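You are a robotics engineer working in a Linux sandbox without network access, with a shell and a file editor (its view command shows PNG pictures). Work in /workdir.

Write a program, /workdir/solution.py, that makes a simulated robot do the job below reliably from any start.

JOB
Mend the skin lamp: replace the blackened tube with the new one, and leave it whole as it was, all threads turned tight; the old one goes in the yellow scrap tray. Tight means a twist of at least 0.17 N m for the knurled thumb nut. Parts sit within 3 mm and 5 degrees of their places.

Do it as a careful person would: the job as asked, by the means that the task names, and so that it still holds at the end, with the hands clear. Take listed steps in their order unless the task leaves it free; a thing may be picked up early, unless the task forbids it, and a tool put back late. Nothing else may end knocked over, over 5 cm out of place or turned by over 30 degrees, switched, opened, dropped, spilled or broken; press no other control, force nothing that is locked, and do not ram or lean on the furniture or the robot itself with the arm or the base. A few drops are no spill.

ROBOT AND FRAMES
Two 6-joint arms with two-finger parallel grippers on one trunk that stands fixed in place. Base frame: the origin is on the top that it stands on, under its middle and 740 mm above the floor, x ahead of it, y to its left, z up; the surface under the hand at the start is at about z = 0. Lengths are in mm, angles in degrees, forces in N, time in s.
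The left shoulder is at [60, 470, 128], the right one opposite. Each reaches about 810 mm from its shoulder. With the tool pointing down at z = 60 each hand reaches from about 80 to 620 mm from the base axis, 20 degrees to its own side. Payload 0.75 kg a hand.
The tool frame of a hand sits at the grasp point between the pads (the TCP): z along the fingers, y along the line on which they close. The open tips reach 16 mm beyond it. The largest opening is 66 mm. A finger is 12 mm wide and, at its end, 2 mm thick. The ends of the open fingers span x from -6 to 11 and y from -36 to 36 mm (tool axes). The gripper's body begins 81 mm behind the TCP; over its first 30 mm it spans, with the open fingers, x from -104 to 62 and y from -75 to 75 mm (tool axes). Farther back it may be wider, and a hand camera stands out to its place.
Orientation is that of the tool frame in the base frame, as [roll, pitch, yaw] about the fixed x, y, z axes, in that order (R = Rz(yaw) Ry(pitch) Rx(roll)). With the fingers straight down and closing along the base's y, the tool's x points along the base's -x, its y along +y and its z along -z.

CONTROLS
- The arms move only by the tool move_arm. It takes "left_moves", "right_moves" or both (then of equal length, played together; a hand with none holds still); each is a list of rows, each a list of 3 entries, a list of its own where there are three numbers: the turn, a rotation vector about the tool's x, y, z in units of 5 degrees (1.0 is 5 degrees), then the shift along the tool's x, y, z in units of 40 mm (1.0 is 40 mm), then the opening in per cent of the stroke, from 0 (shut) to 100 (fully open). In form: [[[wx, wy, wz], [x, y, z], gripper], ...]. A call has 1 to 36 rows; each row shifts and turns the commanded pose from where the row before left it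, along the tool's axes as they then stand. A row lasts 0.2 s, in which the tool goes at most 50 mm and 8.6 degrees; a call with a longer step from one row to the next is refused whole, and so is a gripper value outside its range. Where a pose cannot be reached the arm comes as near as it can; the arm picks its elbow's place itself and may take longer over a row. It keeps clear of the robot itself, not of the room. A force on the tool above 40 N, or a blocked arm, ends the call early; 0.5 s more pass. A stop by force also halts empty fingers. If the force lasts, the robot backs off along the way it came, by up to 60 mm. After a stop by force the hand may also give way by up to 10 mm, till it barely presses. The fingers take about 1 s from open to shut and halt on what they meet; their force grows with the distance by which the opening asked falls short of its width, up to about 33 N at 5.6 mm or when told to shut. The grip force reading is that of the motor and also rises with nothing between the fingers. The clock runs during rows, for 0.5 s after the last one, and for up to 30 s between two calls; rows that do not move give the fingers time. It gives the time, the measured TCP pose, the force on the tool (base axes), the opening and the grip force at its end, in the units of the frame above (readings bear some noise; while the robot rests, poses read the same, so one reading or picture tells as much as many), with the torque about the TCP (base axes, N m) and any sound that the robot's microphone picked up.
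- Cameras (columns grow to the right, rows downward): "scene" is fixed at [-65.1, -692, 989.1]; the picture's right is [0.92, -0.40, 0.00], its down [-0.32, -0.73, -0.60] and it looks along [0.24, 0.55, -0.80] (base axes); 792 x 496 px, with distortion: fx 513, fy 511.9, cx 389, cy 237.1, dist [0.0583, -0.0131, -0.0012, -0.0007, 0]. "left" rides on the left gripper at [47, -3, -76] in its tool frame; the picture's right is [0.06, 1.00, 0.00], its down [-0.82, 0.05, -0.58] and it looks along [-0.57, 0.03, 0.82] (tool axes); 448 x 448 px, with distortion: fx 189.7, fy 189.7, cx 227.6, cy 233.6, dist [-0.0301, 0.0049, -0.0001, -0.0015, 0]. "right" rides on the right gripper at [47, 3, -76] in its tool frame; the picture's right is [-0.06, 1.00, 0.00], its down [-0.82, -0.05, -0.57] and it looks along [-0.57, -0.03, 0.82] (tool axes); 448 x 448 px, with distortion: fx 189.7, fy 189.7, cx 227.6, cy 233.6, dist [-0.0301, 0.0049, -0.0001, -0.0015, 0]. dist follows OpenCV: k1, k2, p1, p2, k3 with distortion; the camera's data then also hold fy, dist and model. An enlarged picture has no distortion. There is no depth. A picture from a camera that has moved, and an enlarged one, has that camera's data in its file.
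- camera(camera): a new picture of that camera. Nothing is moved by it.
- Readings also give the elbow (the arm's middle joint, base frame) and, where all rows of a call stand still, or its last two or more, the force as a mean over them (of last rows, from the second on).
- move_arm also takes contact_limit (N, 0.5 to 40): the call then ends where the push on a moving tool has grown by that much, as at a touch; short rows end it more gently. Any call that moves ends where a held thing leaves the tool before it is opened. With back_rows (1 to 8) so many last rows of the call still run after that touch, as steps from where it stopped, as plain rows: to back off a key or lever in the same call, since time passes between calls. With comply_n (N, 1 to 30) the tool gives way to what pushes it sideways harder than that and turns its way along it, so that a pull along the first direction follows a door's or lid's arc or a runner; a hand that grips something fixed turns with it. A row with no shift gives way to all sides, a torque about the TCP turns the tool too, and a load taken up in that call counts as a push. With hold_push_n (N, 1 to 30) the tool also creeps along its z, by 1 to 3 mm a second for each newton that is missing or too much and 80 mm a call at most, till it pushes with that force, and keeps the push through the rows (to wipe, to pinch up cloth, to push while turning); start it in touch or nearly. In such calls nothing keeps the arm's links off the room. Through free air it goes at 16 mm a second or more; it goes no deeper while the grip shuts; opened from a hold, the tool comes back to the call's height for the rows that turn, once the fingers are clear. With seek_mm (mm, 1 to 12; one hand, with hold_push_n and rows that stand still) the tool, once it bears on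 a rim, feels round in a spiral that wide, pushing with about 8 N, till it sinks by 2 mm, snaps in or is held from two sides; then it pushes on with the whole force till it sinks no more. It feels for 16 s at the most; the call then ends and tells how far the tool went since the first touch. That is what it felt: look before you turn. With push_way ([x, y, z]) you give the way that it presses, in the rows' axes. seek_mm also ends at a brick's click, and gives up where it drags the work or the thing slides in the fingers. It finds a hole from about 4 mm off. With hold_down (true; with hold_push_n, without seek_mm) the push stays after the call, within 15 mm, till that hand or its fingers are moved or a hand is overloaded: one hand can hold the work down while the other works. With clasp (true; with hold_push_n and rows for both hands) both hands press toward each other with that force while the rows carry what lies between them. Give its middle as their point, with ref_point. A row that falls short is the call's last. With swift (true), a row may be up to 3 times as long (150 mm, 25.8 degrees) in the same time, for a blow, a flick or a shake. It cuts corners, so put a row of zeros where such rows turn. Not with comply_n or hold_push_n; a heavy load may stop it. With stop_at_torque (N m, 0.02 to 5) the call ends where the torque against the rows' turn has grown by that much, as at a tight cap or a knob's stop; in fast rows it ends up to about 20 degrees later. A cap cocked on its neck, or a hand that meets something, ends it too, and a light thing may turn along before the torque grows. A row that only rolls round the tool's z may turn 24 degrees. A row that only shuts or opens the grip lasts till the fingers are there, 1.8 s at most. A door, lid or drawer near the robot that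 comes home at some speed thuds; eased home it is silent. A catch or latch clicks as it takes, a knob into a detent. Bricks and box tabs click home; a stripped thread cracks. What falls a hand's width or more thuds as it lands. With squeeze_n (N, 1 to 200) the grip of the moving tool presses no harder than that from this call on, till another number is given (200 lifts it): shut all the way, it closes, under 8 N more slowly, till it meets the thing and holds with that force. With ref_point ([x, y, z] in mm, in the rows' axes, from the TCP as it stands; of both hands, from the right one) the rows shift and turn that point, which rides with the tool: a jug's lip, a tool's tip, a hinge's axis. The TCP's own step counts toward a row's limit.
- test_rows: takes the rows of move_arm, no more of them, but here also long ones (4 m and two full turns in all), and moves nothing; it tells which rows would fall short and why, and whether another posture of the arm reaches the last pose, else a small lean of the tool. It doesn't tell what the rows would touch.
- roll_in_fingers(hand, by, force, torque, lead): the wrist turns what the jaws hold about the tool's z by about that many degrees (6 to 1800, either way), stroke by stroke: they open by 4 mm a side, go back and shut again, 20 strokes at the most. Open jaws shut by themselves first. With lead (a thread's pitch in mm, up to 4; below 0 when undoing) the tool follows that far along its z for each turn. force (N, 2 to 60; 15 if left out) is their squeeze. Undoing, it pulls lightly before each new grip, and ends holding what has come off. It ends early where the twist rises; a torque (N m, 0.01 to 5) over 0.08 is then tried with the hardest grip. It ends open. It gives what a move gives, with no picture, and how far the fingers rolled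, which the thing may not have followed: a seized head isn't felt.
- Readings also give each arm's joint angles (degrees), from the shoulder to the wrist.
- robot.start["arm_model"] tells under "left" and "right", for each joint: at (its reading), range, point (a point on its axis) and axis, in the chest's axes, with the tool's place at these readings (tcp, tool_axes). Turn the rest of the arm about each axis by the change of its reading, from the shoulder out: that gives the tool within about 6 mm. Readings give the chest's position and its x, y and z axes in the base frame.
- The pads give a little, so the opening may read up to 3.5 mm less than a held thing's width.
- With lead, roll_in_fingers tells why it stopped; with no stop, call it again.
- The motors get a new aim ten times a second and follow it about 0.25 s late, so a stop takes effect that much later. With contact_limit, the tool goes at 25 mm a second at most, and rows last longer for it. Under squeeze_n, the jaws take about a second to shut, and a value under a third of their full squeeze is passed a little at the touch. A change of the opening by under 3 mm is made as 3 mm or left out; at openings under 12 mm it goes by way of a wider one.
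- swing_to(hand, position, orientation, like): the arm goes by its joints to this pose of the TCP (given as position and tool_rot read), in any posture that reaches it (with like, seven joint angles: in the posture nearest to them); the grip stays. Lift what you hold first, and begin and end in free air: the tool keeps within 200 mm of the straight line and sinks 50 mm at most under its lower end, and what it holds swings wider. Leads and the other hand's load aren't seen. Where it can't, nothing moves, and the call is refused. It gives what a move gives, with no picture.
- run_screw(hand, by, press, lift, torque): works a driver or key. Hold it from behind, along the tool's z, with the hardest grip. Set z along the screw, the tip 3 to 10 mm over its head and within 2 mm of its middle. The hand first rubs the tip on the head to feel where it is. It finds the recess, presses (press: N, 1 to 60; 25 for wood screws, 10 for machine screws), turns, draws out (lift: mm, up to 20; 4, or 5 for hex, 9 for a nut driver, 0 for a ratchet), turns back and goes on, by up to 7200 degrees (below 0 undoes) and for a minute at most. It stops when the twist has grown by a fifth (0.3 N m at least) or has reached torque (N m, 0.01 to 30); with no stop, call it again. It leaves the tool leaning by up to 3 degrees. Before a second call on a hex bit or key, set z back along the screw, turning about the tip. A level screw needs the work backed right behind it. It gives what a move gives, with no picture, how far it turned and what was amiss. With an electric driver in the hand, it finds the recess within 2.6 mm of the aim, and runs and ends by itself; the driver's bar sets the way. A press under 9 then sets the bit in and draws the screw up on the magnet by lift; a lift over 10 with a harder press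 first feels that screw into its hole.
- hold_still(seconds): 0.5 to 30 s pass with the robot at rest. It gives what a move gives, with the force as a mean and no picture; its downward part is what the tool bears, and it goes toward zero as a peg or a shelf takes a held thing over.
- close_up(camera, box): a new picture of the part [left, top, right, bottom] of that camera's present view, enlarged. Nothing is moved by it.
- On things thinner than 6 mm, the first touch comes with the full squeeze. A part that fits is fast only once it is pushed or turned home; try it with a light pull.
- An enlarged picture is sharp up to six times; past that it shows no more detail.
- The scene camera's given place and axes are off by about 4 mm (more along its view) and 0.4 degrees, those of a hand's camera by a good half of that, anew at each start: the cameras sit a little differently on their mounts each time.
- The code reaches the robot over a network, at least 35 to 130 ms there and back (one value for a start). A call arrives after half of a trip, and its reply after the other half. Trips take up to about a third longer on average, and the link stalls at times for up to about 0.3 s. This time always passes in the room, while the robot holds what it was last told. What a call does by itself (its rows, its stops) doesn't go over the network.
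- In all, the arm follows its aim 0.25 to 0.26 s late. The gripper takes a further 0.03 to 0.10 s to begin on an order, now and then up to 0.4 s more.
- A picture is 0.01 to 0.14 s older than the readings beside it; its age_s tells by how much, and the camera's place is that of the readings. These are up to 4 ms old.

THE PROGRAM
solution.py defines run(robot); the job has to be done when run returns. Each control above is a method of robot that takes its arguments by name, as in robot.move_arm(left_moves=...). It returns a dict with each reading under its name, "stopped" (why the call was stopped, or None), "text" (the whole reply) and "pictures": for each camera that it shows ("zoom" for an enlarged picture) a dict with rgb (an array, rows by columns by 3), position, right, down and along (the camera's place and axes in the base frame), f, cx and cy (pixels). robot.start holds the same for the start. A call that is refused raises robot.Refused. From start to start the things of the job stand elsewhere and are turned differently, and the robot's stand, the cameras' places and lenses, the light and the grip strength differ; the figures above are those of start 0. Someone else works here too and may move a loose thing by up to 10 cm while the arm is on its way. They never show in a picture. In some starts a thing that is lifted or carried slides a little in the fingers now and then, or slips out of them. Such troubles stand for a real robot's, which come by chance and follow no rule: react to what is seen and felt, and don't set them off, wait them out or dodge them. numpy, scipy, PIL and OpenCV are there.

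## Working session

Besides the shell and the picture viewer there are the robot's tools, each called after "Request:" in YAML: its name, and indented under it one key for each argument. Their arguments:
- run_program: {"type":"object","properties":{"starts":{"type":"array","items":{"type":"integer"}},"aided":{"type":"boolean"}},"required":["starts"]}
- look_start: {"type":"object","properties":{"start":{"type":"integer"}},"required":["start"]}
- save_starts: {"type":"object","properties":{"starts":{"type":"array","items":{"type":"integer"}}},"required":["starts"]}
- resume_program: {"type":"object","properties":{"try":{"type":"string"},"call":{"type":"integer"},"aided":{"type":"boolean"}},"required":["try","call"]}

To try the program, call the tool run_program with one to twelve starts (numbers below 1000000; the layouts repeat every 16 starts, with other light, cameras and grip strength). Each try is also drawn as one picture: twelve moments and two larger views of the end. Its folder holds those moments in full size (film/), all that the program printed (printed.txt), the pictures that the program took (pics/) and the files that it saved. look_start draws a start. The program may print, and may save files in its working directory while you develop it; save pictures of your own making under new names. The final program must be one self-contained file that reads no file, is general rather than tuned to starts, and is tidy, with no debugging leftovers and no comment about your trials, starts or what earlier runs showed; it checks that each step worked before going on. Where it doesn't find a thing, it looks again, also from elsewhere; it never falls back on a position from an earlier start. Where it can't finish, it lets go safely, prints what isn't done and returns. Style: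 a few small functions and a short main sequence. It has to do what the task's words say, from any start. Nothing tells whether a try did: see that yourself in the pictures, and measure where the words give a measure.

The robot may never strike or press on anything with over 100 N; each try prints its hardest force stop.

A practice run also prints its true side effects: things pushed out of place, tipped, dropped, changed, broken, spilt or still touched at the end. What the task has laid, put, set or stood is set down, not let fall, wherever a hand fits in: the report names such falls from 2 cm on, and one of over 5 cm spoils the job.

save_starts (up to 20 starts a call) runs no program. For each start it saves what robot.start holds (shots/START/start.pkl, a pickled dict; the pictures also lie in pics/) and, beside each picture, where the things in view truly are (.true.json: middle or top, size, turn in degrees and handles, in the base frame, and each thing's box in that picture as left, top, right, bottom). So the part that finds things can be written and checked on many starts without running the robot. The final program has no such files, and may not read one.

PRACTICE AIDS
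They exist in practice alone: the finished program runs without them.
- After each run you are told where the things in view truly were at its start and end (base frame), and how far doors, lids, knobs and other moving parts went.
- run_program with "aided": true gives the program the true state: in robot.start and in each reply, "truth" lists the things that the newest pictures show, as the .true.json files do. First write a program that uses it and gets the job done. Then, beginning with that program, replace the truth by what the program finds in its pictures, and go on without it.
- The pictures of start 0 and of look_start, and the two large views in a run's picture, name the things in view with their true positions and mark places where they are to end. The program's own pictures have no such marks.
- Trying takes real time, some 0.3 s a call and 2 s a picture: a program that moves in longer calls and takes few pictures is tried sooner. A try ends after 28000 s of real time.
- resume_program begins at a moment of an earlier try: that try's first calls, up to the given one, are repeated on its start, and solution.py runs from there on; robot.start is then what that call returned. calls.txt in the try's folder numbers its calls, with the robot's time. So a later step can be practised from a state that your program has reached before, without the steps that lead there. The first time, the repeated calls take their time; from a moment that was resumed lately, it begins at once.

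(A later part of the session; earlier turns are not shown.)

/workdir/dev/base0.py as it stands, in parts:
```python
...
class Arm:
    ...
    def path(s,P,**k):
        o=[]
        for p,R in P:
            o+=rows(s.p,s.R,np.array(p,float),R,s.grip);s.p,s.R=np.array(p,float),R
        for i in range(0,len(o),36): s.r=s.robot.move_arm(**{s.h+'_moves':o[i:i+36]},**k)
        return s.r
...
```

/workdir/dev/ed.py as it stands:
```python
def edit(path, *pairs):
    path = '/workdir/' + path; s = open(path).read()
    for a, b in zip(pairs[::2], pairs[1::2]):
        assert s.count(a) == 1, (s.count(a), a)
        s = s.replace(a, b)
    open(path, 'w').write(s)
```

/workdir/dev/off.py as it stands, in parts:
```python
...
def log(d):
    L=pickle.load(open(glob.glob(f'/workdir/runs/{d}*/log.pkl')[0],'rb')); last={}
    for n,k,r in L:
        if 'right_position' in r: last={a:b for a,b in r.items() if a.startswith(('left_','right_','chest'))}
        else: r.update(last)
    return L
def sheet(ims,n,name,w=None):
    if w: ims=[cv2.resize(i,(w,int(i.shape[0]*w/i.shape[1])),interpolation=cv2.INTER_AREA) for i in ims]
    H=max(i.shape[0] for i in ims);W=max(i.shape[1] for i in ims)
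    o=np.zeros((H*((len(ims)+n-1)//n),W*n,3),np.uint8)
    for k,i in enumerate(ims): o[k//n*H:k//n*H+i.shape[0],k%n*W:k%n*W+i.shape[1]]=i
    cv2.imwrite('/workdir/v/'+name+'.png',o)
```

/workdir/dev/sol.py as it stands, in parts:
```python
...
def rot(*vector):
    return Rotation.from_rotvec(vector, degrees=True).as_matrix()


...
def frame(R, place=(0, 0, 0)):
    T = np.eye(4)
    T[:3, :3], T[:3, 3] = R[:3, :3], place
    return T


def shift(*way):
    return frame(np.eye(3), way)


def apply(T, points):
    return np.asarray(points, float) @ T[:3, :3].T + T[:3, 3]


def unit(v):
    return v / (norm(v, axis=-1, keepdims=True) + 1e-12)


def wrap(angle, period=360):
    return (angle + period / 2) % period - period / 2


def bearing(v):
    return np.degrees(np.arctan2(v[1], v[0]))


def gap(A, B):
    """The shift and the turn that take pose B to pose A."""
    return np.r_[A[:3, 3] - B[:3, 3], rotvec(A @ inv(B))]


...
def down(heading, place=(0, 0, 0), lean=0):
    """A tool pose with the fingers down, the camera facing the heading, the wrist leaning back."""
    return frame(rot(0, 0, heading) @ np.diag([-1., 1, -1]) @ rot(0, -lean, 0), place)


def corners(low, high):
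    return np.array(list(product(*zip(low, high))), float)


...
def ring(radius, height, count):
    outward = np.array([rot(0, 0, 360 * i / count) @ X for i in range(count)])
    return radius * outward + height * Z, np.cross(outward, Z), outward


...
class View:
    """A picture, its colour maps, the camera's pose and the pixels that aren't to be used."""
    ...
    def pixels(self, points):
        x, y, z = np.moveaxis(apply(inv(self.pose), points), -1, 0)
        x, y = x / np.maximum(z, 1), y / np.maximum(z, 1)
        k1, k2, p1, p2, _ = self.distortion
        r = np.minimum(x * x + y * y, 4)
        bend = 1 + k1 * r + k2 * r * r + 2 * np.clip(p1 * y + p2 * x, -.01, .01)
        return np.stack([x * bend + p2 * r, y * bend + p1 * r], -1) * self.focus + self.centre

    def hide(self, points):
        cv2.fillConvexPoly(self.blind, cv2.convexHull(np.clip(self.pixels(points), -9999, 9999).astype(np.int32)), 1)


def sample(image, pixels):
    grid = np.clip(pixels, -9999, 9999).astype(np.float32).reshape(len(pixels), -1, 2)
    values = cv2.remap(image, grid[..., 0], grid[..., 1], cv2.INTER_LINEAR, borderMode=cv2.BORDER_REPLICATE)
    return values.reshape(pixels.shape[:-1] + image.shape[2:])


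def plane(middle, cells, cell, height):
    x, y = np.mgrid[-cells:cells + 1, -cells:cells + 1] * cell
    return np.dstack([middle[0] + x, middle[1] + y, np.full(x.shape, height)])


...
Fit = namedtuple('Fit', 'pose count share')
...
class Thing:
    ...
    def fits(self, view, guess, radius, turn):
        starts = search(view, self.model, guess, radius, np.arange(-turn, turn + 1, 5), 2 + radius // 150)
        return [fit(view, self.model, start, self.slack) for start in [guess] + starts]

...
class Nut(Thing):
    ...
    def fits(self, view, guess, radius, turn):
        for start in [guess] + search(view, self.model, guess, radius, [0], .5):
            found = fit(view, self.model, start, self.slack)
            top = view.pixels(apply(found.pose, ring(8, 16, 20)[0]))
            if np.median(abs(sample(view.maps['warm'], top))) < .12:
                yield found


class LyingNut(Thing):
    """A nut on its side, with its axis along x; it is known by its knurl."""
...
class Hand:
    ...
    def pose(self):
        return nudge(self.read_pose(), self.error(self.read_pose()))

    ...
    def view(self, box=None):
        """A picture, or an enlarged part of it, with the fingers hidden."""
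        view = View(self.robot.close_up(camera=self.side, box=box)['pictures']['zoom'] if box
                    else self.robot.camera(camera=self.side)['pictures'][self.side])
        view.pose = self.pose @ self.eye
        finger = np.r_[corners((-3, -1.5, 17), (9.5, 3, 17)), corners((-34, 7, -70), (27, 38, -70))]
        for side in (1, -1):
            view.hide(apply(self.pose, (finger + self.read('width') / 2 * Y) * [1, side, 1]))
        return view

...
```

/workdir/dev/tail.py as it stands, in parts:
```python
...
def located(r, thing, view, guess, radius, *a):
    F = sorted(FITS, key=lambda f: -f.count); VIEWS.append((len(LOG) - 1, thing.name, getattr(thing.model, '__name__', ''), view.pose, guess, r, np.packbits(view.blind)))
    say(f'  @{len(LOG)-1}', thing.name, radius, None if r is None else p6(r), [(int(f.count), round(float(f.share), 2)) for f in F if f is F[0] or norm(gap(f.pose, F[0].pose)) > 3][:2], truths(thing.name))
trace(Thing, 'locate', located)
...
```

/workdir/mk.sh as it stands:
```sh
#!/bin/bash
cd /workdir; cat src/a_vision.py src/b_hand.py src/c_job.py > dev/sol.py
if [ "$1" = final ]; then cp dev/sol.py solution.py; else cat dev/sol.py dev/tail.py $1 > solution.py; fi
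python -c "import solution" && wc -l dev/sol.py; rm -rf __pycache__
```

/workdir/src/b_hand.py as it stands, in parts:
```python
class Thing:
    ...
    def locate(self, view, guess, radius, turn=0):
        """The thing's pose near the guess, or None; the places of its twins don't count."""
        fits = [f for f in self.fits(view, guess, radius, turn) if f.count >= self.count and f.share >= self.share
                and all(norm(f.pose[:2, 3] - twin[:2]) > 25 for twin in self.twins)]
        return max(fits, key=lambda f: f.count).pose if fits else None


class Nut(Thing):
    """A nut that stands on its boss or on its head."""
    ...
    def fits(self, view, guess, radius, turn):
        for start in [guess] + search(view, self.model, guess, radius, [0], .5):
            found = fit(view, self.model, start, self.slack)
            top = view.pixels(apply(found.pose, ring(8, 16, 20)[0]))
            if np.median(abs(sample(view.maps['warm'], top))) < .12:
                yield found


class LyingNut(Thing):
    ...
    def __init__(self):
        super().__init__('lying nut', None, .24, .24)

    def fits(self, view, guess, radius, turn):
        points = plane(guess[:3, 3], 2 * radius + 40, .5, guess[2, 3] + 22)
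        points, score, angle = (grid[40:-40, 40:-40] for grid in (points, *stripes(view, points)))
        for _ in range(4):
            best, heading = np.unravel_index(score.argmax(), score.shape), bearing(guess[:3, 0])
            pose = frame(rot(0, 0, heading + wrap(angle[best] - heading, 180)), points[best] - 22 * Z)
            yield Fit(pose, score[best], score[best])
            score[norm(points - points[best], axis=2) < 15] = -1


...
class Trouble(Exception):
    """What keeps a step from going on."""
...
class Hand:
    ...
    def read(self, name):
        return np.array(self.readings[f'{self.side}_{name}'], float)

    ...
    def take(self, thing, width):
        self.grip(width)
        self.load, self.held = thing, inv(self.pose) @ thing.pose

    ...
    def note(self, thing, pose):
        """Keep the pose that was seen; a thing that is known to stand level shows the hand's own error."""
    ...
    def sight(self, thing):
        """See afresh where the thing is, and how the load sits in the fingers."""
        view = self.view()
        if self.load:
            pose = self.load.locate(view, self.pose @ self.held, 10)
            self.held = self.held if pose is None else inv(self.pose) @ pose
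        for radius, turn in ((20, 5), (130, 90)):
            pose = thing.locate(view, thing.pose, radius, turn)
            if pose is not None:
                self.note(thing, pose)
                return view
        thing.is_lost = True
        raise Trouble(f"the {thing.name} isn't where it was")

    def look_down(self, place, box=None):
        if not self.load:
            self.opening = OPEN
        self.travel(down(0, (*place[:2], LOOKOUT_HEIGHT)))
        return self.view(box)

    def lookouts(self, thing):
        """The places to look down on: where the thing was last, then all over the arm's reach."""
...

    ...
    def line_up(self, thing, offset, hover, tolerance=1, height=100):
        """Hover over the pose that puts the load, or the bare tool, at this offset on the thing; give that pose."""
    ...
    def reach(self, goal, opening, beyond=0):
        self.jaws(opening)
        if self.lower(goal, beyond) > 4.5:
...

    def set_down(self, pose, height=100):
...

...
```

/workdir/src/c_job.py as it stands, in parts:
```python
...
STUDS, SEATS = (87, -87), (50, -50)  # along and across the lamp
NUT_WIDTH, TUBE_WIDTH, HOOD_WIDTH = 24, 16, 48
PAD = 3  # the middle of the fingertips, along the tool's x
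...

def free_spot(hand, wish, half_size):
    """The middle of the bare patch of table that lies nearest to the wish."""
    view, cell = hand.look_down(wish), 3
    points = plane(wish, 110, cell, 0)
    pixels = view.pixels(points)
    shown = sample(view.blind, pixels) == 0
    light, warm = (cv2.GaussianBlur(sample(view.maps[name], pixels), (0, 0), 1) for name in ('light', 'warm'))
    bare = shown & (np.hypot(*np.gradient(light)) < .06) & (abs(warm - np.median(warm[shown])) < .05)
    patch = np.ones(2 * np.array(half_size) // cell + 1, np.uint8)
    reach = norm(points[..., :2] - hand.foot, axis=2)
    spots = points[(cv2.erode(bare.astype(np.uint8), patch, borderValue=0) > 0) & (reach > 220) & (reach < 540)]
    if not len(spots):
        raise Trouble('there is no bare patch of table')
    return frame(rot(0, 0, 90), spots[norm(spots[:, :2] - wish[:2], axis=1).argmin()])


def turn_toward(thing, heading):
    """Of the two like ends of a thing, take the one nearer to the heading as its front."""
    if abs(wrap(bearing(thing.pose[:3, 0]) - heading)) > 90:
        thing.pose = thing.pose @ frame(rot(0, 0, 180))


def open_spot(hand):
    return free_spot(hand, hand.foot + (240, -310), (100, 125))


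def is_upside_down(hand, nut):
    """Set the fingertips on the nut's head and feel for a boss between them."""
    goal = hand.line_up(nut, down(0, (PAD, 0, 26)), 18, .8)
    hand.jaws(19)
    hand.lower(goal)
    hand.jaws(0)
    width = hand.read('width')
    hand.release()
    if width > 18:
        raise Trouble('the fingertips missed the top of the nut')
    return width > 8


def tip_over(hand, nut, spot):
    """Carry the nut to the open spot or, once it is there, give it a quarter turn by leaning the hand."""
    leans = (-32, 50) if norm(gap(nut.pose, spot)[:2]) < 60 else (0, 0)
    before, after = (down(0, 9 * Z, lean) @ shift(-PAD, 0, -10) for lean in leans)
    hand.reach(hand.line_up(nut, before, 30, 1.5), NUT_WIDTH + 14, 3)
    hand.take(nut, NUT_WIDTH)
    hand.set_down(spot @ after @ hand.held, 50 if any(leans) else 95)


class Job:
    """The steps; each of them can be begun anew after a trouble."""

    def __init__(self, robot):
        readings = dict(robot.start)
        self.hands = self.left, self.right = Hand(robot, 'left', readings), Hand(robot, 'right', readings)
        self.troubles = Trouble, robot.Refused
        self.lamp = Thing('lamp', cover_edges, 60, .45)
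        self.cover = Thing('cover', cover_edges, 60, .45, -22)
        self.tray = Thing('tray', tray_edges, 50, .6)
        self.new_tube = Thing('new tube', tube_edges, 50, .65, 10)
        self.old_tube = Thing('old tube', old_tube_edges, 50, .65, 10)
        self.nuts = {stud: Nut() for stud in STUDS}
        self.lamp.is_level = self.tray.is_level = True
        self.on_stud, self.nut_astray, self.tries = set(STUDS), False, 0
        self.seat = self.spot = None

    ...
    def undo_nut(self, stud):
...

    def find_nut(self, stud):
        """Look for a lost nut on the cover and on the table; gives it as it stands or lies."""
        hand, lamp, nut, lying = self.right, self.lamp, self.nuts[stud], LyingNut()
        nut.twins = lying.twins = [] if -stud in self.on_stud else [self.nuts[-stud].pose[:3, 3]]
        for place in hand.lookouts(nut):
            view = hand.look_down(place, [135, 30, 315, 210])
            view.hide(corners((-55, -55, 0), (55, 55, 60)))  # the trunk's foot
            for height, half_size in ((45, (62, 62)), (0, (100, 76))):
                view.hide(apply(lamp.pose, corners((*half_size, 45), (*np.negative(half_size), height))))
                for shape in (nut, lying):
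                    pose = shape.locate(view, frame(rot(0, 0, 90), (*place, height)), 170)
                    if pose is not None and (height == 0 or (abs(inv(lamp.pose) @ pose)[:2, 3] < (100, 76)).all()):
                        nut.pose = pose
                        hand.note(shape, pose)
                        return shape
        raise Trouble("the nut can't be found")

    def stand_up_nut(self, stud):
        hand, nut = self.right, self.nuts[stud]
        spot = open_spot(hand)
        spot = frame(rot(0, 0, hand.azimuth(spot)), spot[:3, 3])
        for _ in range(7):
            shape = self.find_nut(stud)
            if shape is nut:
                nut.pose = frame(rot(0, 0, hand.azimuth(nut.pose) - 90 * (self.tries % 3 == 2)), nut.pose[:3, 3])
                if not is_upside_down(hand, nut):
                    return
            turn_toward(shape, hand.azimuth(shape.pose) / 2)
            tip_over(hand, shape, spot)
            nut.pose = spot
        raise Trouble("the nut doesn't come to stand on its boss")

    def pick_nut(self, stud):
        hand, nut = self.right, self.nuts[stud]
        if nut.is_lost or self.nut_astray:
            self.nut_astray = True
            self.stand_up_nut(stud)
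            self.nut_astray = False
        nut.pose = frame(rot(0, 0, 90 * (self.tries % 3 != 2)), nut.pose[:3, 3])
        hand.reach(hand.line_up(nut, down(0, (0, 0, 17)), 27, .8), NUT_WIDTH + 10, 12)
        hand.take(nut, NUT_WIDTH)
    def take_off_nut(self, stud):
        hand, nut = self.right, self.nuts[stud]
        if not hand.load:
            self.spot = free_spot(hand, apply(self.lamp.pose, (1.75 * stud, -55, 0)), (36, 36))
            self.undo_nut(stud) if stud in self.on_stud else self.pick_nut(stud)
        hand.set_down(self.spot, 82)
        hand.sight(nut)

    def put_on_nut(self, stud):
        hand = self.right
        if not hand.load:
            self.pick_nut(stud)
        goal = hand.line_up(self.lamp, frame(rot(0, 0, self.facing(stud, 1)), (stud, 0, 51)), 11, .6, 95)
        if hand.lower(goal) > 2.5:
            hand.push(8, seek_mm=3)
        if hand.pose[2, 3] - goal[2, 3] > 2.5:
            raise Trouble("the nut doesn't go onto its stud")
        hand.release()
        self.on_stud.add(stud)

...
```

View /workdir/v/a.png

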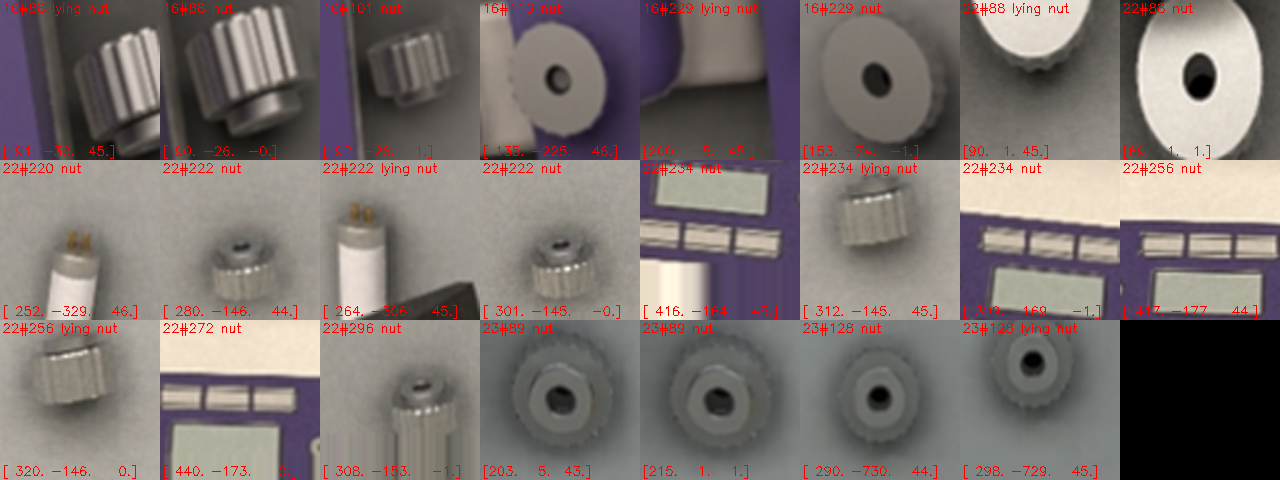

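```bash
cd /workdir && cat > dev/t8.py <<'E'
import sys; sys.path.insert(0,'/workdir/dev')
from off import *
from sol import *
import collections
R=collections.defaultdict(list)
for d in sorted(glob.glob('/workdir/runs/023_*')):
    run=d.split('/')[-1]; L=log(run); V=pickle.load(open(d+'/views.pkl','rb'))
    for i,name,model,vp,guess,r,blind in V:
        if name!='nut' or r is None: continue
        v=View(list(L[i][2]['pictures'].values())[0]); v.pose=vp
        hole,face=(sample(v.maps['light'],v.pixels(apply(r,ring(q,16,20)[0]))) for q in (2,5.2))
        T=[o for o in L[i][2]['truth'] if 'nut' in o['name'] and norm(np.array(o['centre'])-apply(r,(0,0,8)))<25 and o.get('tilt',0) in (0,1,2,3,4,5,6,7,179,180,None)]
        kind='false' if not T else 'table' if T[0]['centre'][2]<12 else 'stud' if T[0]['centre'][2]<61 else 'hand'
        R[kind].append(round(float(face.min()-np.median(hole)),2))
for k,v in R.items(): print(k,len(v),np.percentile(v,[0,5,25,50,75,95,100]), sorted(v)[-8:] if k=='false' else sorted(v)[:8])
E
python dev/t8.py
```

```text
stud 12 [0.53 0.55 0.61 0.74 0.79 0.82 0.84] [0.53, 0.57, 0.61, 0.61, 0.67, 0.72, 0.77, 0.78]
hand 7 [0.43 0.49 0.63 0.66 0.7  0.75 0.76] [0.43, 0.63, 0.63, 0.66, 0.69, 0.72, 0.76]
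false 22 [-1.01 -0.76 -0.7  -0.5   0.12  0.77  0.89] [-0.05, 0.08, 0.13, 0.13, 0.14, 0.26, 0.8, 0.89]
table 28 [0.57 0.59 0.7  0.77 0.91 1.68 1.77] [0.57, 0.58, 0.6, 0.6, 0.64, 0.66, 0.69, 0.7]
```

```bash
cd /workdir && cat > dev/t9.py <<'E'
import sys; sys.path.insert(0,'/workdir/dev')
from off import *
from sol import *
ims=[]; n=0
for d in sorted(glob.glob('/workdir/runs/023_*')):
    run=d.split('/')[-1]; L=log(run); V=pickle.load(open(d+'/views.pkl','rb')); seen=set()
    for i,name,model,vp,guess,r,blind in V:
        if L[i][0]!='close_up' or guess[2,3]!=0 or name!='nut': continue
        key=(round(guess[0,3]/20),round(guess[1,3]/20),str([o['centre'] for o in L[i][2]['truth']]))
        if key in seen: continue
        seen.add(key); n+=1
        p=L[i][2]['pictures']['zoom']; v=View(p); v.pose=vp; v.blind=np.unpackbits(blind).reshape(v.blind.shape)
        T=[o['centre'] for o in L[i][2]['truth'] if 'nut' in o['name'] and 45<o.get('tilt',0)<135]
        hit=False
        for f in LyingNut().fits(v,guess,170,0):
            t=any(norm(np.array(c[:2])-f.pose[:2,3])<22 for c in T); hit|=t
            if f.count>.19 or t:
                c=v.pixels(apply(f.pose,(0,0,14)))
                im=cv2.getRectSubPix(p['rgb'][:,:,::-1].copy(),(64,64),tuple(c)); im=cv2.resize(im,None,fx=2,fy=2,interpolation=cv2.INTER_CUBIC)
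                cv2.putText(im,f"{run[-2:]}#{i} {f.count:.2f}",(2,12),0,.42,(0,255,0) if t else (0,0,255),1); cv2.putText(im,str(f.pose[:2,3].round()),(2,124),0,.42,(0,0,255),1); ims.append(im)
print(n,len(ims))
sheet(ims[:40],10,'a')
E
python dev/t9.py
```

```text
Traceback (most recent call last):
  File "/workdir/dev/t9.py", line 9, in <module>
    key=(round(guess[0,3]/20),round(guess[1,3]/20),str([o['centre'] for o in L[i][2]['truth']]))
                                                        ~^^^^^^^^^^
KeyError: 'centre'
```

View /workdir/v/a.png

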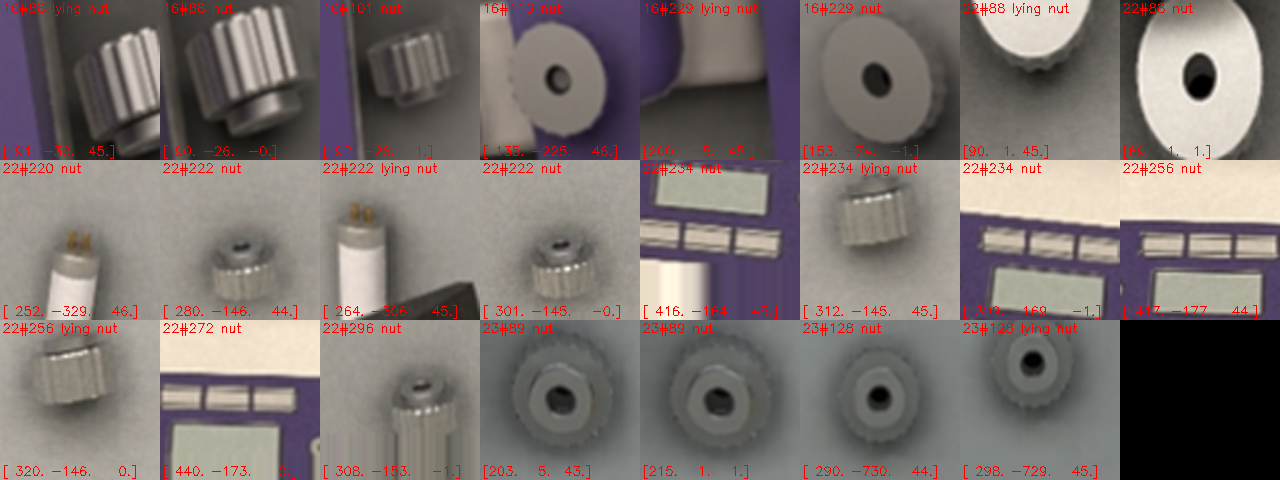

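```bash
cd /workdir && sed -i "s/str(\[o\['centre'\] for o in L\[i\]\[2\]\['truth'\]\])/str([o['centre'] for o in L[i][2]['truth'] if 'nut' in o['name']])/" dev/t9.py && python dev/t9.py
```

```text
13 32
```

View /workdir/v/a.png

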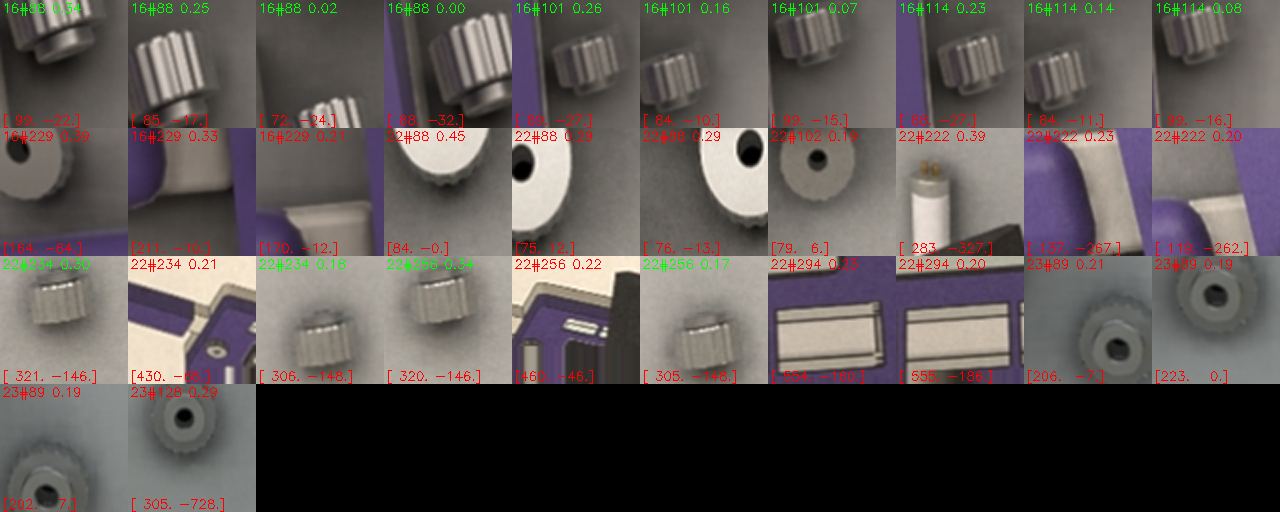

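```bash
cd /workdir && cat dev/t5.py | head -40; cat > dev/t10.py <<'E'
import sys; sys.path.insert(0,'/workdir/dev')
from off import *
import sol
from sol import *
P=dict(pitch=3,soft=.01,win=7)
def stripes(view, points):
    pixels = view.pixels(points)
    light = sample(view.maps['light'], pixels)
    ripple = gaussian_filter(light, .7) - gaussian_filter(light, 2)
    ripple *= (sample(view.blind, pixels) == 0) / np.hypot(ripple, P['soft'])
    waves = (np.exp(2j * np.pi / P['pitch'] * (points @ (rot(0, 0, angle) @ Y))).astype(np.complex64) for angle in range(0, 180, 6))
    scores = [abs(gaussian_filter(ripple * wave, P['win'],truncate=2.5)) for wave in waves]
    return np.max(scores, 0)- gaussian_filter(abs(sample(view.maps['warm'], pixels)), 7), 6 * np.argmax(scores, 0)
sol.stripes=stripes
D=[]
for d in sorted(glob.glob('/workdir/runs/023_*')):
    run=d.split('/')[-1]; L=log(run); V=pickle.load(open(d+'/views.pkl','rb')); seen=set()
    for i,name,model,vp,guess,r,blind in V:
        if 'nut' not in name or abs(guess[2,3])>15: continue
        z=L[i][0]=='close_up'
        key=(z,round(vp[0,3]/20),round(vp[1,3]/20),round(vp[2,3]/20),str([o['centre'] for o in L[i][2]['truth'] if 'nut' in o['name']]))
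        if key in seen: continue
        seen.add(key)
        p=list(L[i][2]['pictures'].values())[0]; v=View(p); v.pose=vp; v.blind=np.unpackbits(blind).reshape(v.blind.shape)
        T=[o['centre'] for o in L[i][2]['truth'] if 'nut' in o['name'] and 45<o.get('tilt',0)<135]
        if z or T: D.append((run[-2:],i,v,guess,T,170 if z else 20))
def one(a):
    k,p=a; P.update(p); run,i,v,guess,T,rad=D[k]
    F=[(f.count,any(norm(np.array(c[:2])-f.pose[:2,3])<24 for c in T)) for f in LyingNut().fits(v,guess,rad,0)]
    return max([0]+[c for c,t in F if t]),max([0]+[c for c,t in F if not t])
from multiprocessing import Pool
print([(d[0],d[1],d[5]) for d in D])
with Pool(4) as pool:
  for p in eval(sys.argv[1]):
    R=np.array(pool.map(one,[(k,p) for k in range(len(D))])); print(p); print(' T',(R[:,0]*100).astype(int)); print(' F',(R[:,1]*100).astype(int))
E
nproc; time python dev/t10.py "[dict(pitch=p) for p in (2.4,2.7,3,3.3,3.6)]"
```

```text
import sys; sys.path.insert(0,'/workdir/dev')
from o2 import *
for s in (16,21,22,23,25,28):
    L=log(f'022_start{s}'); eye,_=calib([r for n,k,r in L if n=='close_up' and k['camera']=='right'][0]); out=[]
    for i,(n,k,r) in enumerate(L):
        if i>79 and 'camera' in k and (n=='close_up' or s<22 and r['right_width']>60):
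            t=[o for o in r.get('truth',[]) if 'nut' in o['name'] and o['centre'][1]>-200 and o['tilt']==90]
            v=hview(r,eye); g=shift(*r['right_position'][:2],12); v.hide(corners((54,-210,45),(214,-55,65)))
            P=plane(g[:3,3],340 if n=='close_up' else 100,.5,22); t0=time.time(); S,A=stripes(v,P)
            near=norm(P[...,:2]-t[0]['centre'][:2],axis=2)<25 if t else np.zeros(S.shape,bool)
            j=np.unravel_index(np.where(near,S,-9).argmax(),S.shape); f=np.unravel_index(np.where(near,-9,S).argmax(),S.shape)
            out.append((f'{i}: {S[j]:.2f} {(P[j][:2]-t[0]["centre"][:2]).round()} a{A[j]:.0f}' if t else f'{i}')+f' /{S[f]:.2f}'+(f'{P[f][:2].round()}' if S[f]>.12 else ''))
    print('  ',s,' | '.join(out))
for s in STARTS:
    L=log(f'016_start{s}'); Z_=[(i,r) for i,(n,k,r) in enumerate(L) if n=='close_up' and k['camera']=='right']; eye,_=calib(Z_[0][1]); out=[]
    for i,r in Z_[1:]:
        v=hview(r,eye); v.hide(corners((54,-210,45),(214,-55,65))); P=plane(r['right_position'],340,.5,22); S,A=stripes(v,P); f=np.unravel_index(S.argmax(),S.shape); out.append(f'{i} z{r["right_position"][2]:.0f} {S[f]:.2f}{P[f][:2].round()}')
    print(s,out)
2
[('16', 88, 170), ('16', 91, 20), ('16', 101, 170), ('16', 229, 170), ('16', 232, 20), ('16', 237, 20), ('16', 250, 20), ('16', 262, 20), ('22', 88, 170), ('22', 102, 170), ('22', 220, 170), ('22', 222, 170), ('22', 225, 20), ('22', 234, 170), ('22', 237, 20), ('22', 239, 20), ('22', 241, 20), ('22', 243, 20), ('22', 248, 20), ('22', 256, 170), ('22', 259, 20), ('22', 262, 20), ('22', 275, 20), ('22', 280, 20), ('22', 282, 20), ('22', 294, 170), ('22', 299, 20), ('23', 89, 170), ('23', 128, 170)]
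{'pitch': 2.4}
 T [13  4  9  0  0  0  0  0  0  0  0  0  2  5  0  4  0  4  8  8  7  8  0  0  0  0  3  0  0]
 F [ 5  0  8  9  1  4  3  3  6  7  9  6  2 10  7  0  8  0  0 13  0  4  7  5  7 26  0  8  5]
{'pitch': 2.7}
 T [27  6 20  0  0  0  0  0  0  0  0  0  4 15  0 14  0 14 16 19 12 13  0  0  0  0  5  0  0]
 F [ 5  0 14 11  2  5  7  6  8  9 12  9  3 14  7  0  6  0  0 18  1  5  6 11 19 32  2 12 11]
{'pitch': 3}
 T [37 13 31  0  0  0  0  0  0  0  0  0  7 24  0 23  0 24 25 31 18 22  0  0  0  0 10  0  0]
 F [ 7  0 17 17  4  8 12  9 12 12 19 13  4 21 10  0  8  0  6 18  2  6  9 18 20 32  3 15 20]
{'pitch': 3.3}
 T [38 24 36  0  0  0  0  0  0  0  0  0 13 30  0 27  0 27 28 37 28 28  0  0  0  0 16  0  0]
 F [ 8  0 19 23  7 11 17 12 14 14 25 18  5 24 12  0 13  0  7 22  0  5 13 25 18 31  0 19 25]
{'pitch': 3.6}
 T [41 35 36  0  0  0  0  0  0  0  0 19 21 33  0 25  0 24 27 35 33 36  0  0  0  0 22  0  0]
 F [11  0 20 26  9 17 20 14 14 18 30 22  0 31 18  0 19  7  8 25  0  6 19 27 21 36  0 21 24]
real	1m34.146s
user	2m53.199s
sys	0m9.544s
```

```bash
cd /workdir && python - <<'E'
s=open('dev/t10.py').read()
a=s.index('def stripes'); b=s.index('sol.stripes=')
s=s[:a]+'''P=dict(soft=.03,win=4,er=13,hp=4,by=1,s=1)
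def stripes(view, points):
    pixels = view.pixels(points)
    light = gaussian_filter(sample(view.maps['light'], pixels), P['s'])
    light = light - gaussian_filter(light, P['hp'])
    fall = np.gradient(light, axis=0) + 1j * np.gradient(light, axis=1)
    fall *= (cv2.dilate(sample(view.blind, pixels), np.ones((9, 9))) == 0) / np.hypot(gaussian_filter(abs(fall),P.get('n',0)), P['soft'])
    fall /= np.maximum(abs(fall),1)
    balance = 1 - abs(gaussian_filter(fall, P['win'])) / (gaussian_filter(abs(fall), P['win']) + 1e-6)
    grain = gaussian_filter(fall ** 2, P['win']) * balance
    angle = np.angle(-gaussian_filter(grain,5)) / 2
    cells, beyond = np.indices(grain.shape).T, 34 * np.dstack([np.sin(angle), np.cos(angle)])
    across = P['er'] * np.dstack([np.cos(angle), -np.sin(angle)])
    g=abs(grain)
    score = np.min([sample(g, cells + k*across) for k in (-1,-.5,0,.5,1)],0) - P['by']*np.maximum(sample(g, cells + beyond), sample(g, cells - beyond))
    return gaussian_filter(score - abs(sample(view.maps['warm'], pixels)), 4), np.degrees(angle)
'''+s[b:]
open('dev/t11.py','w').write(s.replace('Pool(4)','Pool(2)'))
E
time python dev/t11.py "[dict(er=e,soft=s,n=n,hp=hp) for e in (8,11) for s,n,hp in ((.03,0,4),(.015,8,3),(.015,14,3))]" | tail -n +2
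```

```text
{'er': 8, 'soft': 0.03, 'n': 0, 'hp': 4}
 T [19 26 23  0  0  0  0  0  0  0  0 15  3  3  0  0  0  0  2  1  2  7  0  0  0  0  2  0  0]
 F [ 0  0  0 15  3  8  9  0 23  8  5  6  0  4  0  0  0  0  0  6  0  0  0  0  0  4  0 12 10]
{'er': 8, 'soft': 0.015, 'n': 8, 'hp': 3}
 T [17 39 25  0  0  0  0  0  0  0  0 17  8  7  0  4  0  3  5  5 10 17  0  0  0  0  6  0  0]
 F [ 0  0  0 12  8 11 11  2 15  9  9  8  0  9  0  0  0  0  0 11  0  0  0  0  0  4  0 17 15]
{'er': 8, 'soft': 0.015, 'n': 14, 'hp': 3}
 T [21 44 28  0  0  0  0  0  0  0  0 20  8  8  0  5  0  3  5  6 10 18  0  0  0  0  7  0  0]
 F [ 0  0  0 15  9 13 14  2 18 10 10  8  0 10  0  0  0  0  0 12  0  0  0  0  0  5  0 20 17]
{'er': 11, 'soft': 0.03, 'n': 0, 'hp': 4}
 T [18 21 20  0  0  0  0  0  0  0  0  9  0  0  0  0  0  0  1  0  1  5  0  0  0  0  0  0  0]
 F [ 0  0  0 10  1  7  7  0 17  6  3  1  0  0  0  0  0  0  0  0  0  0  0  0  0  0  0  8 10]
{'er': 11, 'soft': 0.015, 'n': 8, 'hp': 3}
 T [17 33 24  0  0  0  0  0  0  0  0 11  3  1  0  0  0  1  2  0  7 14  0  0  0  0  1  0  0]
 F [ 0  0  0  8  5  8  8  1 14  6  6  3  0  0  0  0  0  0  0  1  0  0  0  0  0  1  0 13 12]
{'er': 11, 'soft': 0.015, 'n': 14, 'hp': 3}
 T [20 38 27  0  0  0  0  0  0  0  0 13  4  1  0  0  0  1  3  0  7 15  0  0  0  0  1  0  0]
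 F [ 0  0  0 11  5 11 11  1 15  7  7  3  0  0  0  0  0  0  0  2  0  0  0  0  0  1  0 15 14]
real	0m30.294s
user	0m54.209s
sys	0m1.994s
```

```bash
cd /workdir && python - <<'E'
s=open('dev/t11.py').read()
a=s.index('P=dict(pitch'); b=s.index('D=[]')
s=s[:a]+'''P=dict(N=24,soft=.01,span=52,ax=(-4,0,4))
def knurl(view, centres, heading):
    axis, angles = rot(0, 0, heading) @ X, np.radians(np.linspace(-P['span'], P['span'], 29))[:, None]
    side = unit(np.cross(axis, view.pose[:3, 3] - centres))[:, None]
    rim = centres[:, None] + 12 * (np.sin(angles) * side + np.cos(angles) * np.cross(side, axis))
    pixels = view.pixels(rim[:, :, None] + np.outer(P['ax'], axis))
    ripple = np.diff(sample(view.maps['light'], pixels), 2, axis=1) * (sample(view.blind, pixels[:, 1:-1]) == 0)
    return abs((ripple / np.hypot(ripple, P['soft']) * np.exp(1j * P['N'] * angles[1:-1])).mean((1, 2))) - abs(sample(view.maps['warm'], pixels)).mean((1, 2))
def fits(self, view, guess, radius, turn):
    heading=bearing(guess[:3,0])
    def best(middle,radius,cell,headings):
        centres=plane(middle,int(radius/cell),cell,guess[2,3]+12).reshape(-1,3)
        S=np.array([knurl(view,centres,h) for h in headings]); return centres,S.max(0),np.array(headings)[S.argmax(0)]
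    C,S,H=best(guess[:3,3],radius,3,heading+np.arange(-84,91,12))
    for _ in range(4):
        k=S.argmax(); c,s,h=best(C[k],4,1,H[k]+np.arange(-9,10,3)); j=s.argmax()
        yield Fit(frame(rot(0,0,h[j]),c[j]-12*Z),s[j],S[k])
        S[norm(C-C[k],axis=1)<20]=-1
LyingNut.fits=fits
'''+s[b:]
open('dev/t12.py','w').write(s)
E
time python dev/t12.py "[dict(N=n) for n in (18,20,22,24,26)]" | tail -n +2
```

```text
{'N': 18}
 T [31 37 30  0  0  0  0  0  0  0  0 24 31 37  0 35  0 30 41 35 34 38  0  0  0  0 25  0  0]
 F [20  0 20 31 14 27 24 19 23 24 38 25 14 35 21  0 24  0 18 32  0 15 24 25 27 33 14 29 27]
{'N': 20}
 T [34 20 33  0  0  0  0  0  0  0  0 26 24 37  0 32  0 28 40 33 33 40  0  0  0  0 24  0  0]
 F [ 0  0 18 31 15 24 24 19 26 25 41 26 12 30 23  0 30 12 16 33 16 19 25 34 27 27  0 28 30]
{'N': 22}
 T [44 26 42  0  0  0  0  0  0  0  0 30 24 39  0 27  0 27 37 38 44 44  0  0  0  0 25  0  0]
 F [14  0 17 25 14 25 21 21 30 26 31 25 15 31 18 17 21  0 24 28 12 18 22 31 20 34 12 34 26]
{'N': 24}
 T [42 20 38  0  0  0  0  0  0  0  0  0 19 31  0 26  0 27 36 32 29 32  0  0  0  0 22  0  0]
 F [19  0 15 22  9 17 21 19 27 28 30 22 11 27 18 13 19  0 22 28 13 23 15 26 24 33 10 27 21]
{'N': 26}
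 T [29 13 29  0  0  0  0  0  0  0  0  0 15 30  0 25  0 22 32 27 22 22  0  0  0  0 19  0  0]
 F [15  0 13 17  9 15 18 16 24 24 28 24 15 27 12  0 23  0 18 31 10 21 17 24 32 39 11 27 19]
real	1m34.173s
user	2m41.966s
sys	0m19.220s
```

```bash
cd /workdir && python - <<'E'
s=open('dev/t12.py').read()
s=s[:s.index('def one(a)')]+'''
ims=[]
for run,i,v,guess,T,rad in D:
    if (run,i) in (('16',88),('16',91),('16',101),('22',222),('22',234),('22',248),('22',259),('22',225)):
        P['N']=22
        f=max(LyingNut().fits(v,shift(*T[0][:2],0),20,0),key=lambda f:f.count)
        c=f.pose[:3,3]+12*Z; axis=f.pose[:3,0]; side=unit(np.cross(axis,v.pose[:3,3]-c))
        a=np.radians(np.arange(-90,90,.75))[:,None]
        rim=c+12*(np.sin(a)*side+np.cos(a)*np.cross(side,axis))
        im=sample(v.rgb,v.pixels(rim[None]+np.outer(np.arange(-12,12,.2),axis)[:,None]))[:,:,::-1].astype(np.uint8).copy()
        cv2.putText(im,f'{run}#{i} {f.count:.2f}',(2,12),0,.42,(0,0,255),1); ims.append(im)
sheet(ims,4,'a')
'''
exec(s)
E
```

```text
(no output)
```

View /workdir/v/a.png

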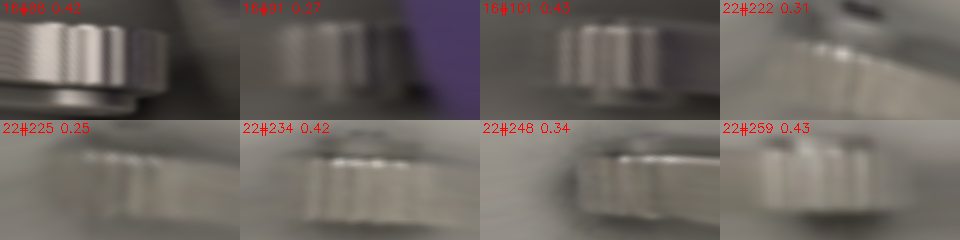

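```bash
cd /workdir && python - <<'E'
s=open('dev/t12.py').read()
a=s.index('P=dict(N'); b=s.index('D=[]')
s=s[:a]+'''P=dict(soft=.01,half=7,k=2)
def fits(self, view, guess, radius, turn):
    points = plane(guess[:3, 3], 2 * radius + 40, .5, guess[2, 3] + 22)
    points, score, angle = (grid[40:-40, 40:-40] for grid in (points, *stripes(view, points)))
    for _ in range(6):
        best, heading = np.unravel_index(score.argmax(), score.shape), bearing(guess[:3, 0])
        pose = frame(rot(0, 0, heading + wrap(angle[best] - heading, 180)), points[best] - 22 * Z)
        h=P['half']*2
        top = plane((0, 0), h, .5, 22)[h-7:h+8]
        ripple = np.diff(sample(view.maps['light'], view.pixels(apply(pose, top))).mean(0),P.get('d',2))
        spec=abs(np.fft.rfft(np.tanh(ripple/P['soft']),100))[13:18].max()/len(ripple)
        yield Fit(pose, spec if score[best]>.15 else 0, score[best])
        score[norm(points - points[best], axis=2) < 15] = -1
LyingNut.fits=fits
'''+s[b:]
open('dev/t13.py','w').write(s)
E
time python dev/t13.py "[dict(soft=s,half=h,d=2) for s in (.002,.008) for h in (7,9)]" 
```

```text
[('16', 88, 170), ('16', 91, 20), ('16', 101, 170), ('16', 229, 170), ('16', 232, 20), ('16', 237, 20), ('16', 250, 20), ('16', 262, 20), ('22', 88, 170), ('22', 102, 170), ('22', 220, 170), ('22', 222, 170), ('22', 225, 20), ('22', 234, 170), ('22', 237, 20), ('22', 239, 20), ('22', 241, 20), ('22', 243, 20), ('22', 248, 20), ('22', 256, 170), ('22', 259, 20), ('22', 262, 20), ('22', 275, 20), ('22', 280, 20), ('22', 282, 20), ('22', 294, 170), ('22', 299, 20), ('23', 89, 170), ('23', 128, 170)]
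{'soft': 0.002, 'half': 7, 'd': 2}
 T [40 24 39  0  0  0  0  0  0  0  0 24 30 44  0 50  0 18 21 55 18 29  0  0  0  0 38  0  0]
 F [ 0  0  0 26  0  0  0 21 42 14 49 40  0 34  0  0  0  0  0 42  0  0  0  0  0 38  0 36 30]
{'soft': 0.002, 'half': 9, 'd': 2}
 T [31 26 37  0  0  0  0  0  0  0  0 25 28 40  0 41  0 17 20 50 17 21  0  0  0  0 30  0  0]
 F [ 0  0  0 22  0  0  0 12 39 12 42 30  0 30  0  0  0  0  0 32  0  0  0  0  0 41  0 33 27]
{'soft': 0.008, 'half': 7, 'd': 2}
 T [39 21 39  0  0  0  0  0  0  0  0 24 29 37  0 43  0 17 19 46 13 23  0  0  0  0 33  0  0]
 F [ 0  0  0 23  0  0  0 18 39 13 40 36  0 33  0  0  0  0  0 41  0  0  0  0  0 33  0 32 28]
{'soft': 0.008, 'half': 9, 'd': 2}
 T [33 23 34  0  0  0  0  0  0  0  0 24 24 31  0 34  0 14 13 39 10 17  0  0  0  0 25  0  0]
 F [ 0  0  0 20  0  0  0 12 37 15 32 24  0 28  0  0  0  0  0 31  0  0  0  0  0 38  0 28 25]
real	0m12.141s
user	0m21.378s
sys	0m0.849s
```

```bash
cd /workdir && python - <<'E'
import sys; sys.path.insert(0,'dev')
from ed import edit
edit('src/b_hand.py',
'''            top = view.pixels(apply(found.pose, ring(8, 16, 20)[0]))
            if np.median(abs(sample(view.maps['warm'], top))) < .12:
                yield found''',
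'''            hole, top = (view.pixels(apply(found.pose, ring(radius, 16, 20)[0])) for radius in (2, 5.2))
            is_pierced = sample(view.maps['light'], top).min() - np.median(sample(view.maps['light'], hole)) > .2
            if is_pierced and np.median(abs(sample(view.maps['warm'], top))) < .12:
                yield found''',
'''            yield Fit(pose, score[best], score[best])''',
'''            yield Fit(pose, score[best], score[best] * (1 + 15 / radius))''',
"None, .24, .24)","None, 0, .25)",
"((20, 5), (130, 90))","((20, 5), (60, 90))",
)
s=open('src/c_job.py').read()
def between(s,a,b,new):
    i=s.index(a); j=s.index(b,i); return s[:i]+new+s[j:]
s=between(s,'def free_spot','def turn_toward','''def free_spot(hand, wishes, half_size):
    """The middle of a bare patch of table, as near as can be to one of the wishes."""
    cell = 3
    for wish in wishes:
        view, points = hand.look_down(wish), plane(wish, 70, cell, 0)
        pixels, away = view.pixels(points), norm(points[..., :2] - wish[:2], axis=2)
        light, warm = (gaussian_filter(sample(view.maps[name], pixels), 1) for name in ('light', 'warm'))
        bare = (sample(view.blind, pixels) == 0) & (np.hypot(*np.gradient(light)) < .06)
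        bare &= abs(warm - np.median(warm[away < 120])) < .05
        patch = np.ones(2 * np.array(half_size) // cell + 1, np.uint8)
        free = (cv2.erode(bare.astype(np.uint8), patch, borderValue=0) > 0) & (norm(points[..., :2] - hand.foot, axis=2) > 220)
        if free.any():
            return frame(rot(0, 0, 90), points[free][away[free].argmin()])
    raise Trouble('there is no bare patch of table')


''')
s=between(s,'def open_spot','def is_upside_down','''def open_spot(hand):
    return free_spot(hand, hand.foot + [(240, -270), (360, -250), (330, -100), (80, -270)], (100, 125))


''')
s=between(s,'def tip_over','class Job','''def tip_over(hand, nut, heading, spot):
    """Carry the nut to the open spot or, once it is there, give it a quarter turn by leaning the hand."""
    is_there = norm(gap(nut.pose, spot)[:2]) < 60
    turn = 0 if is_there else 90 * round((heading - bearing(nut.pose[:3, 0])) / 90)
    before, after = (down(turn, 9 * Z, lean * is_there) @ shift(-PAD, 0, -10) for lean in (-32, 50))
    hand.reach(hand.line_up(nut, before, 46, 1.5), NUT_WIDTH + 14, 3)
    hand.take(nut, NUT_HEIGHT if turn % 180 else NUT_WIDTH)
    hand.set_down(spot @ frame(rot(0, 0, -70 - turn)) @ after @ hand.held, 50 if is_there else 95)


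''')
s=between(s,'    def find_nut','    def put_on_nut','''    def find_nut(self, stud):
        """Look for a lost nut on the cover and on the table; gives it as it stands or lies."""
        hand, lamp = self.right, self.lamp
        twin = apply(lamp.pose, -stud * X) if -stud in self.on_stud else self.nuts[-stud].pose[:3, 3]
        for place in hand.lookouts(self.nuts[stud]):
            view = hand.look_down(place, [135, 30, 315, 210])
            view.hide(corners((-55, -55, 0), (55, 55, 60)))  # the trunk's foot
            for height, half_size in ((45, (62, 62)), (0, (100, 76))):
                view.hide(apply(lamp.pose, corners((*half_size, 45), (*np.negative(half_size), height))))
                for shape in (Nut(), LyingNut()):
                    shape.twins = [twin]
                    pose = shape.locate(view, frame(rot(0, 0, 90), (*place, height)), 170)
                    if pose is not None and (height == 0 or (abs(inv(lamp.pose) @ pose)[:2, 3] < (100, 76)).all()):
                        self.nuts[stud].pose = pose
                        hand.note(shape, pose)
                        return shape
        raise Trouble("the nut can't be found")

    def nut_heading(self, nut):
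        """The heading at which the fingers close along the lamp's nearest side, with the camera in the open."""
        along, across, _ = apply(inv(self.lamp.pose), nut.pose[:3, 3])
        return 90 if (abs(along) > abs(across) + 24) != (self.tries == 3) else 165 * (across < -120)

    def stand_up_nut(self, stud):
        hand, nut = self.right, self.nuts[stud]
        if hand.load:
            hand.set_down(hand.load.pose)
        spot = open_spot(hand)
        for _ in range(7):
            found = self.find_nut(stud)
            heading = self.nut_heading(found)
            if isinstance(found, Nut):
                found.pose = frame(rot(0, 0, heading), found.pose[:3, 3])
                if not is_upside_down(hand, found):
                    return hand.note(nut, found.pose)
            tip_over(hand, found, heading, spot)
            nut.pose = spot
        raise Trouble("the nut doesn't come to stand on its boss")

    def pick_nut(self, stud):
        hand, nut = self.right, self.nuts[stud]
        if nut.is_lost:
            self.stand_up_nut(stud)
        nut.pose = frame(rot(0, 0, self.nut_heading(nut)), nut.pose[:3, 3])
        hand.reach(hand.line_up(nut, down(0, (0, 0, 17)), 27, .8), NUT_WIDTH + 10, 12)
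        hand.take(nut, NUT_WIDTH)

    def take_off_nut(self, stud):
        hand, nut = self.right, self.nuts[stud]
        if hand.load is not nut:
            wishes = apply(self.lamp.pose, [(1.75 * stud, -55, 0), (stud, -130, 0)])
            self.spot = free_spot(hand, wishes, (36, 36))
            self.undo_nut(stud) if stud in self.on_stud else self.pick_nut(stud)
        hand.set_down(self.spot, 82)
        hand.sight(nut)

''')
open('src/c_job.py','w').write(s)
edit('src/c_job.py','''        if not hand.load:
            self.pick_nut(stud)''','''        if hand.load is not self.nuts[stud]:
            self.pick_nut(stud)''',
"self.on_stud, self.nut_astray, self.tries = set(STUDS), False, 0","self.on_stud, self.tries = set(STUDS), 0",
"NUT_WIDTH, TUBE_WIDTH, HOOD_WIDTH = 24, 16, 48","NUT_WIDTH, NUT_HEIGHT, TUBE_WIDTH, HOOD_WIDTH = 24, 16, 16, 48")
edit('dev/tail.py',"[(int(f.count), round(float(f.share), 2)) for f in F","[(int(f.count), round(float(f.share), 2)) for f in F")
E
./mk.sh
```

```text
993 dev/sol.py
```

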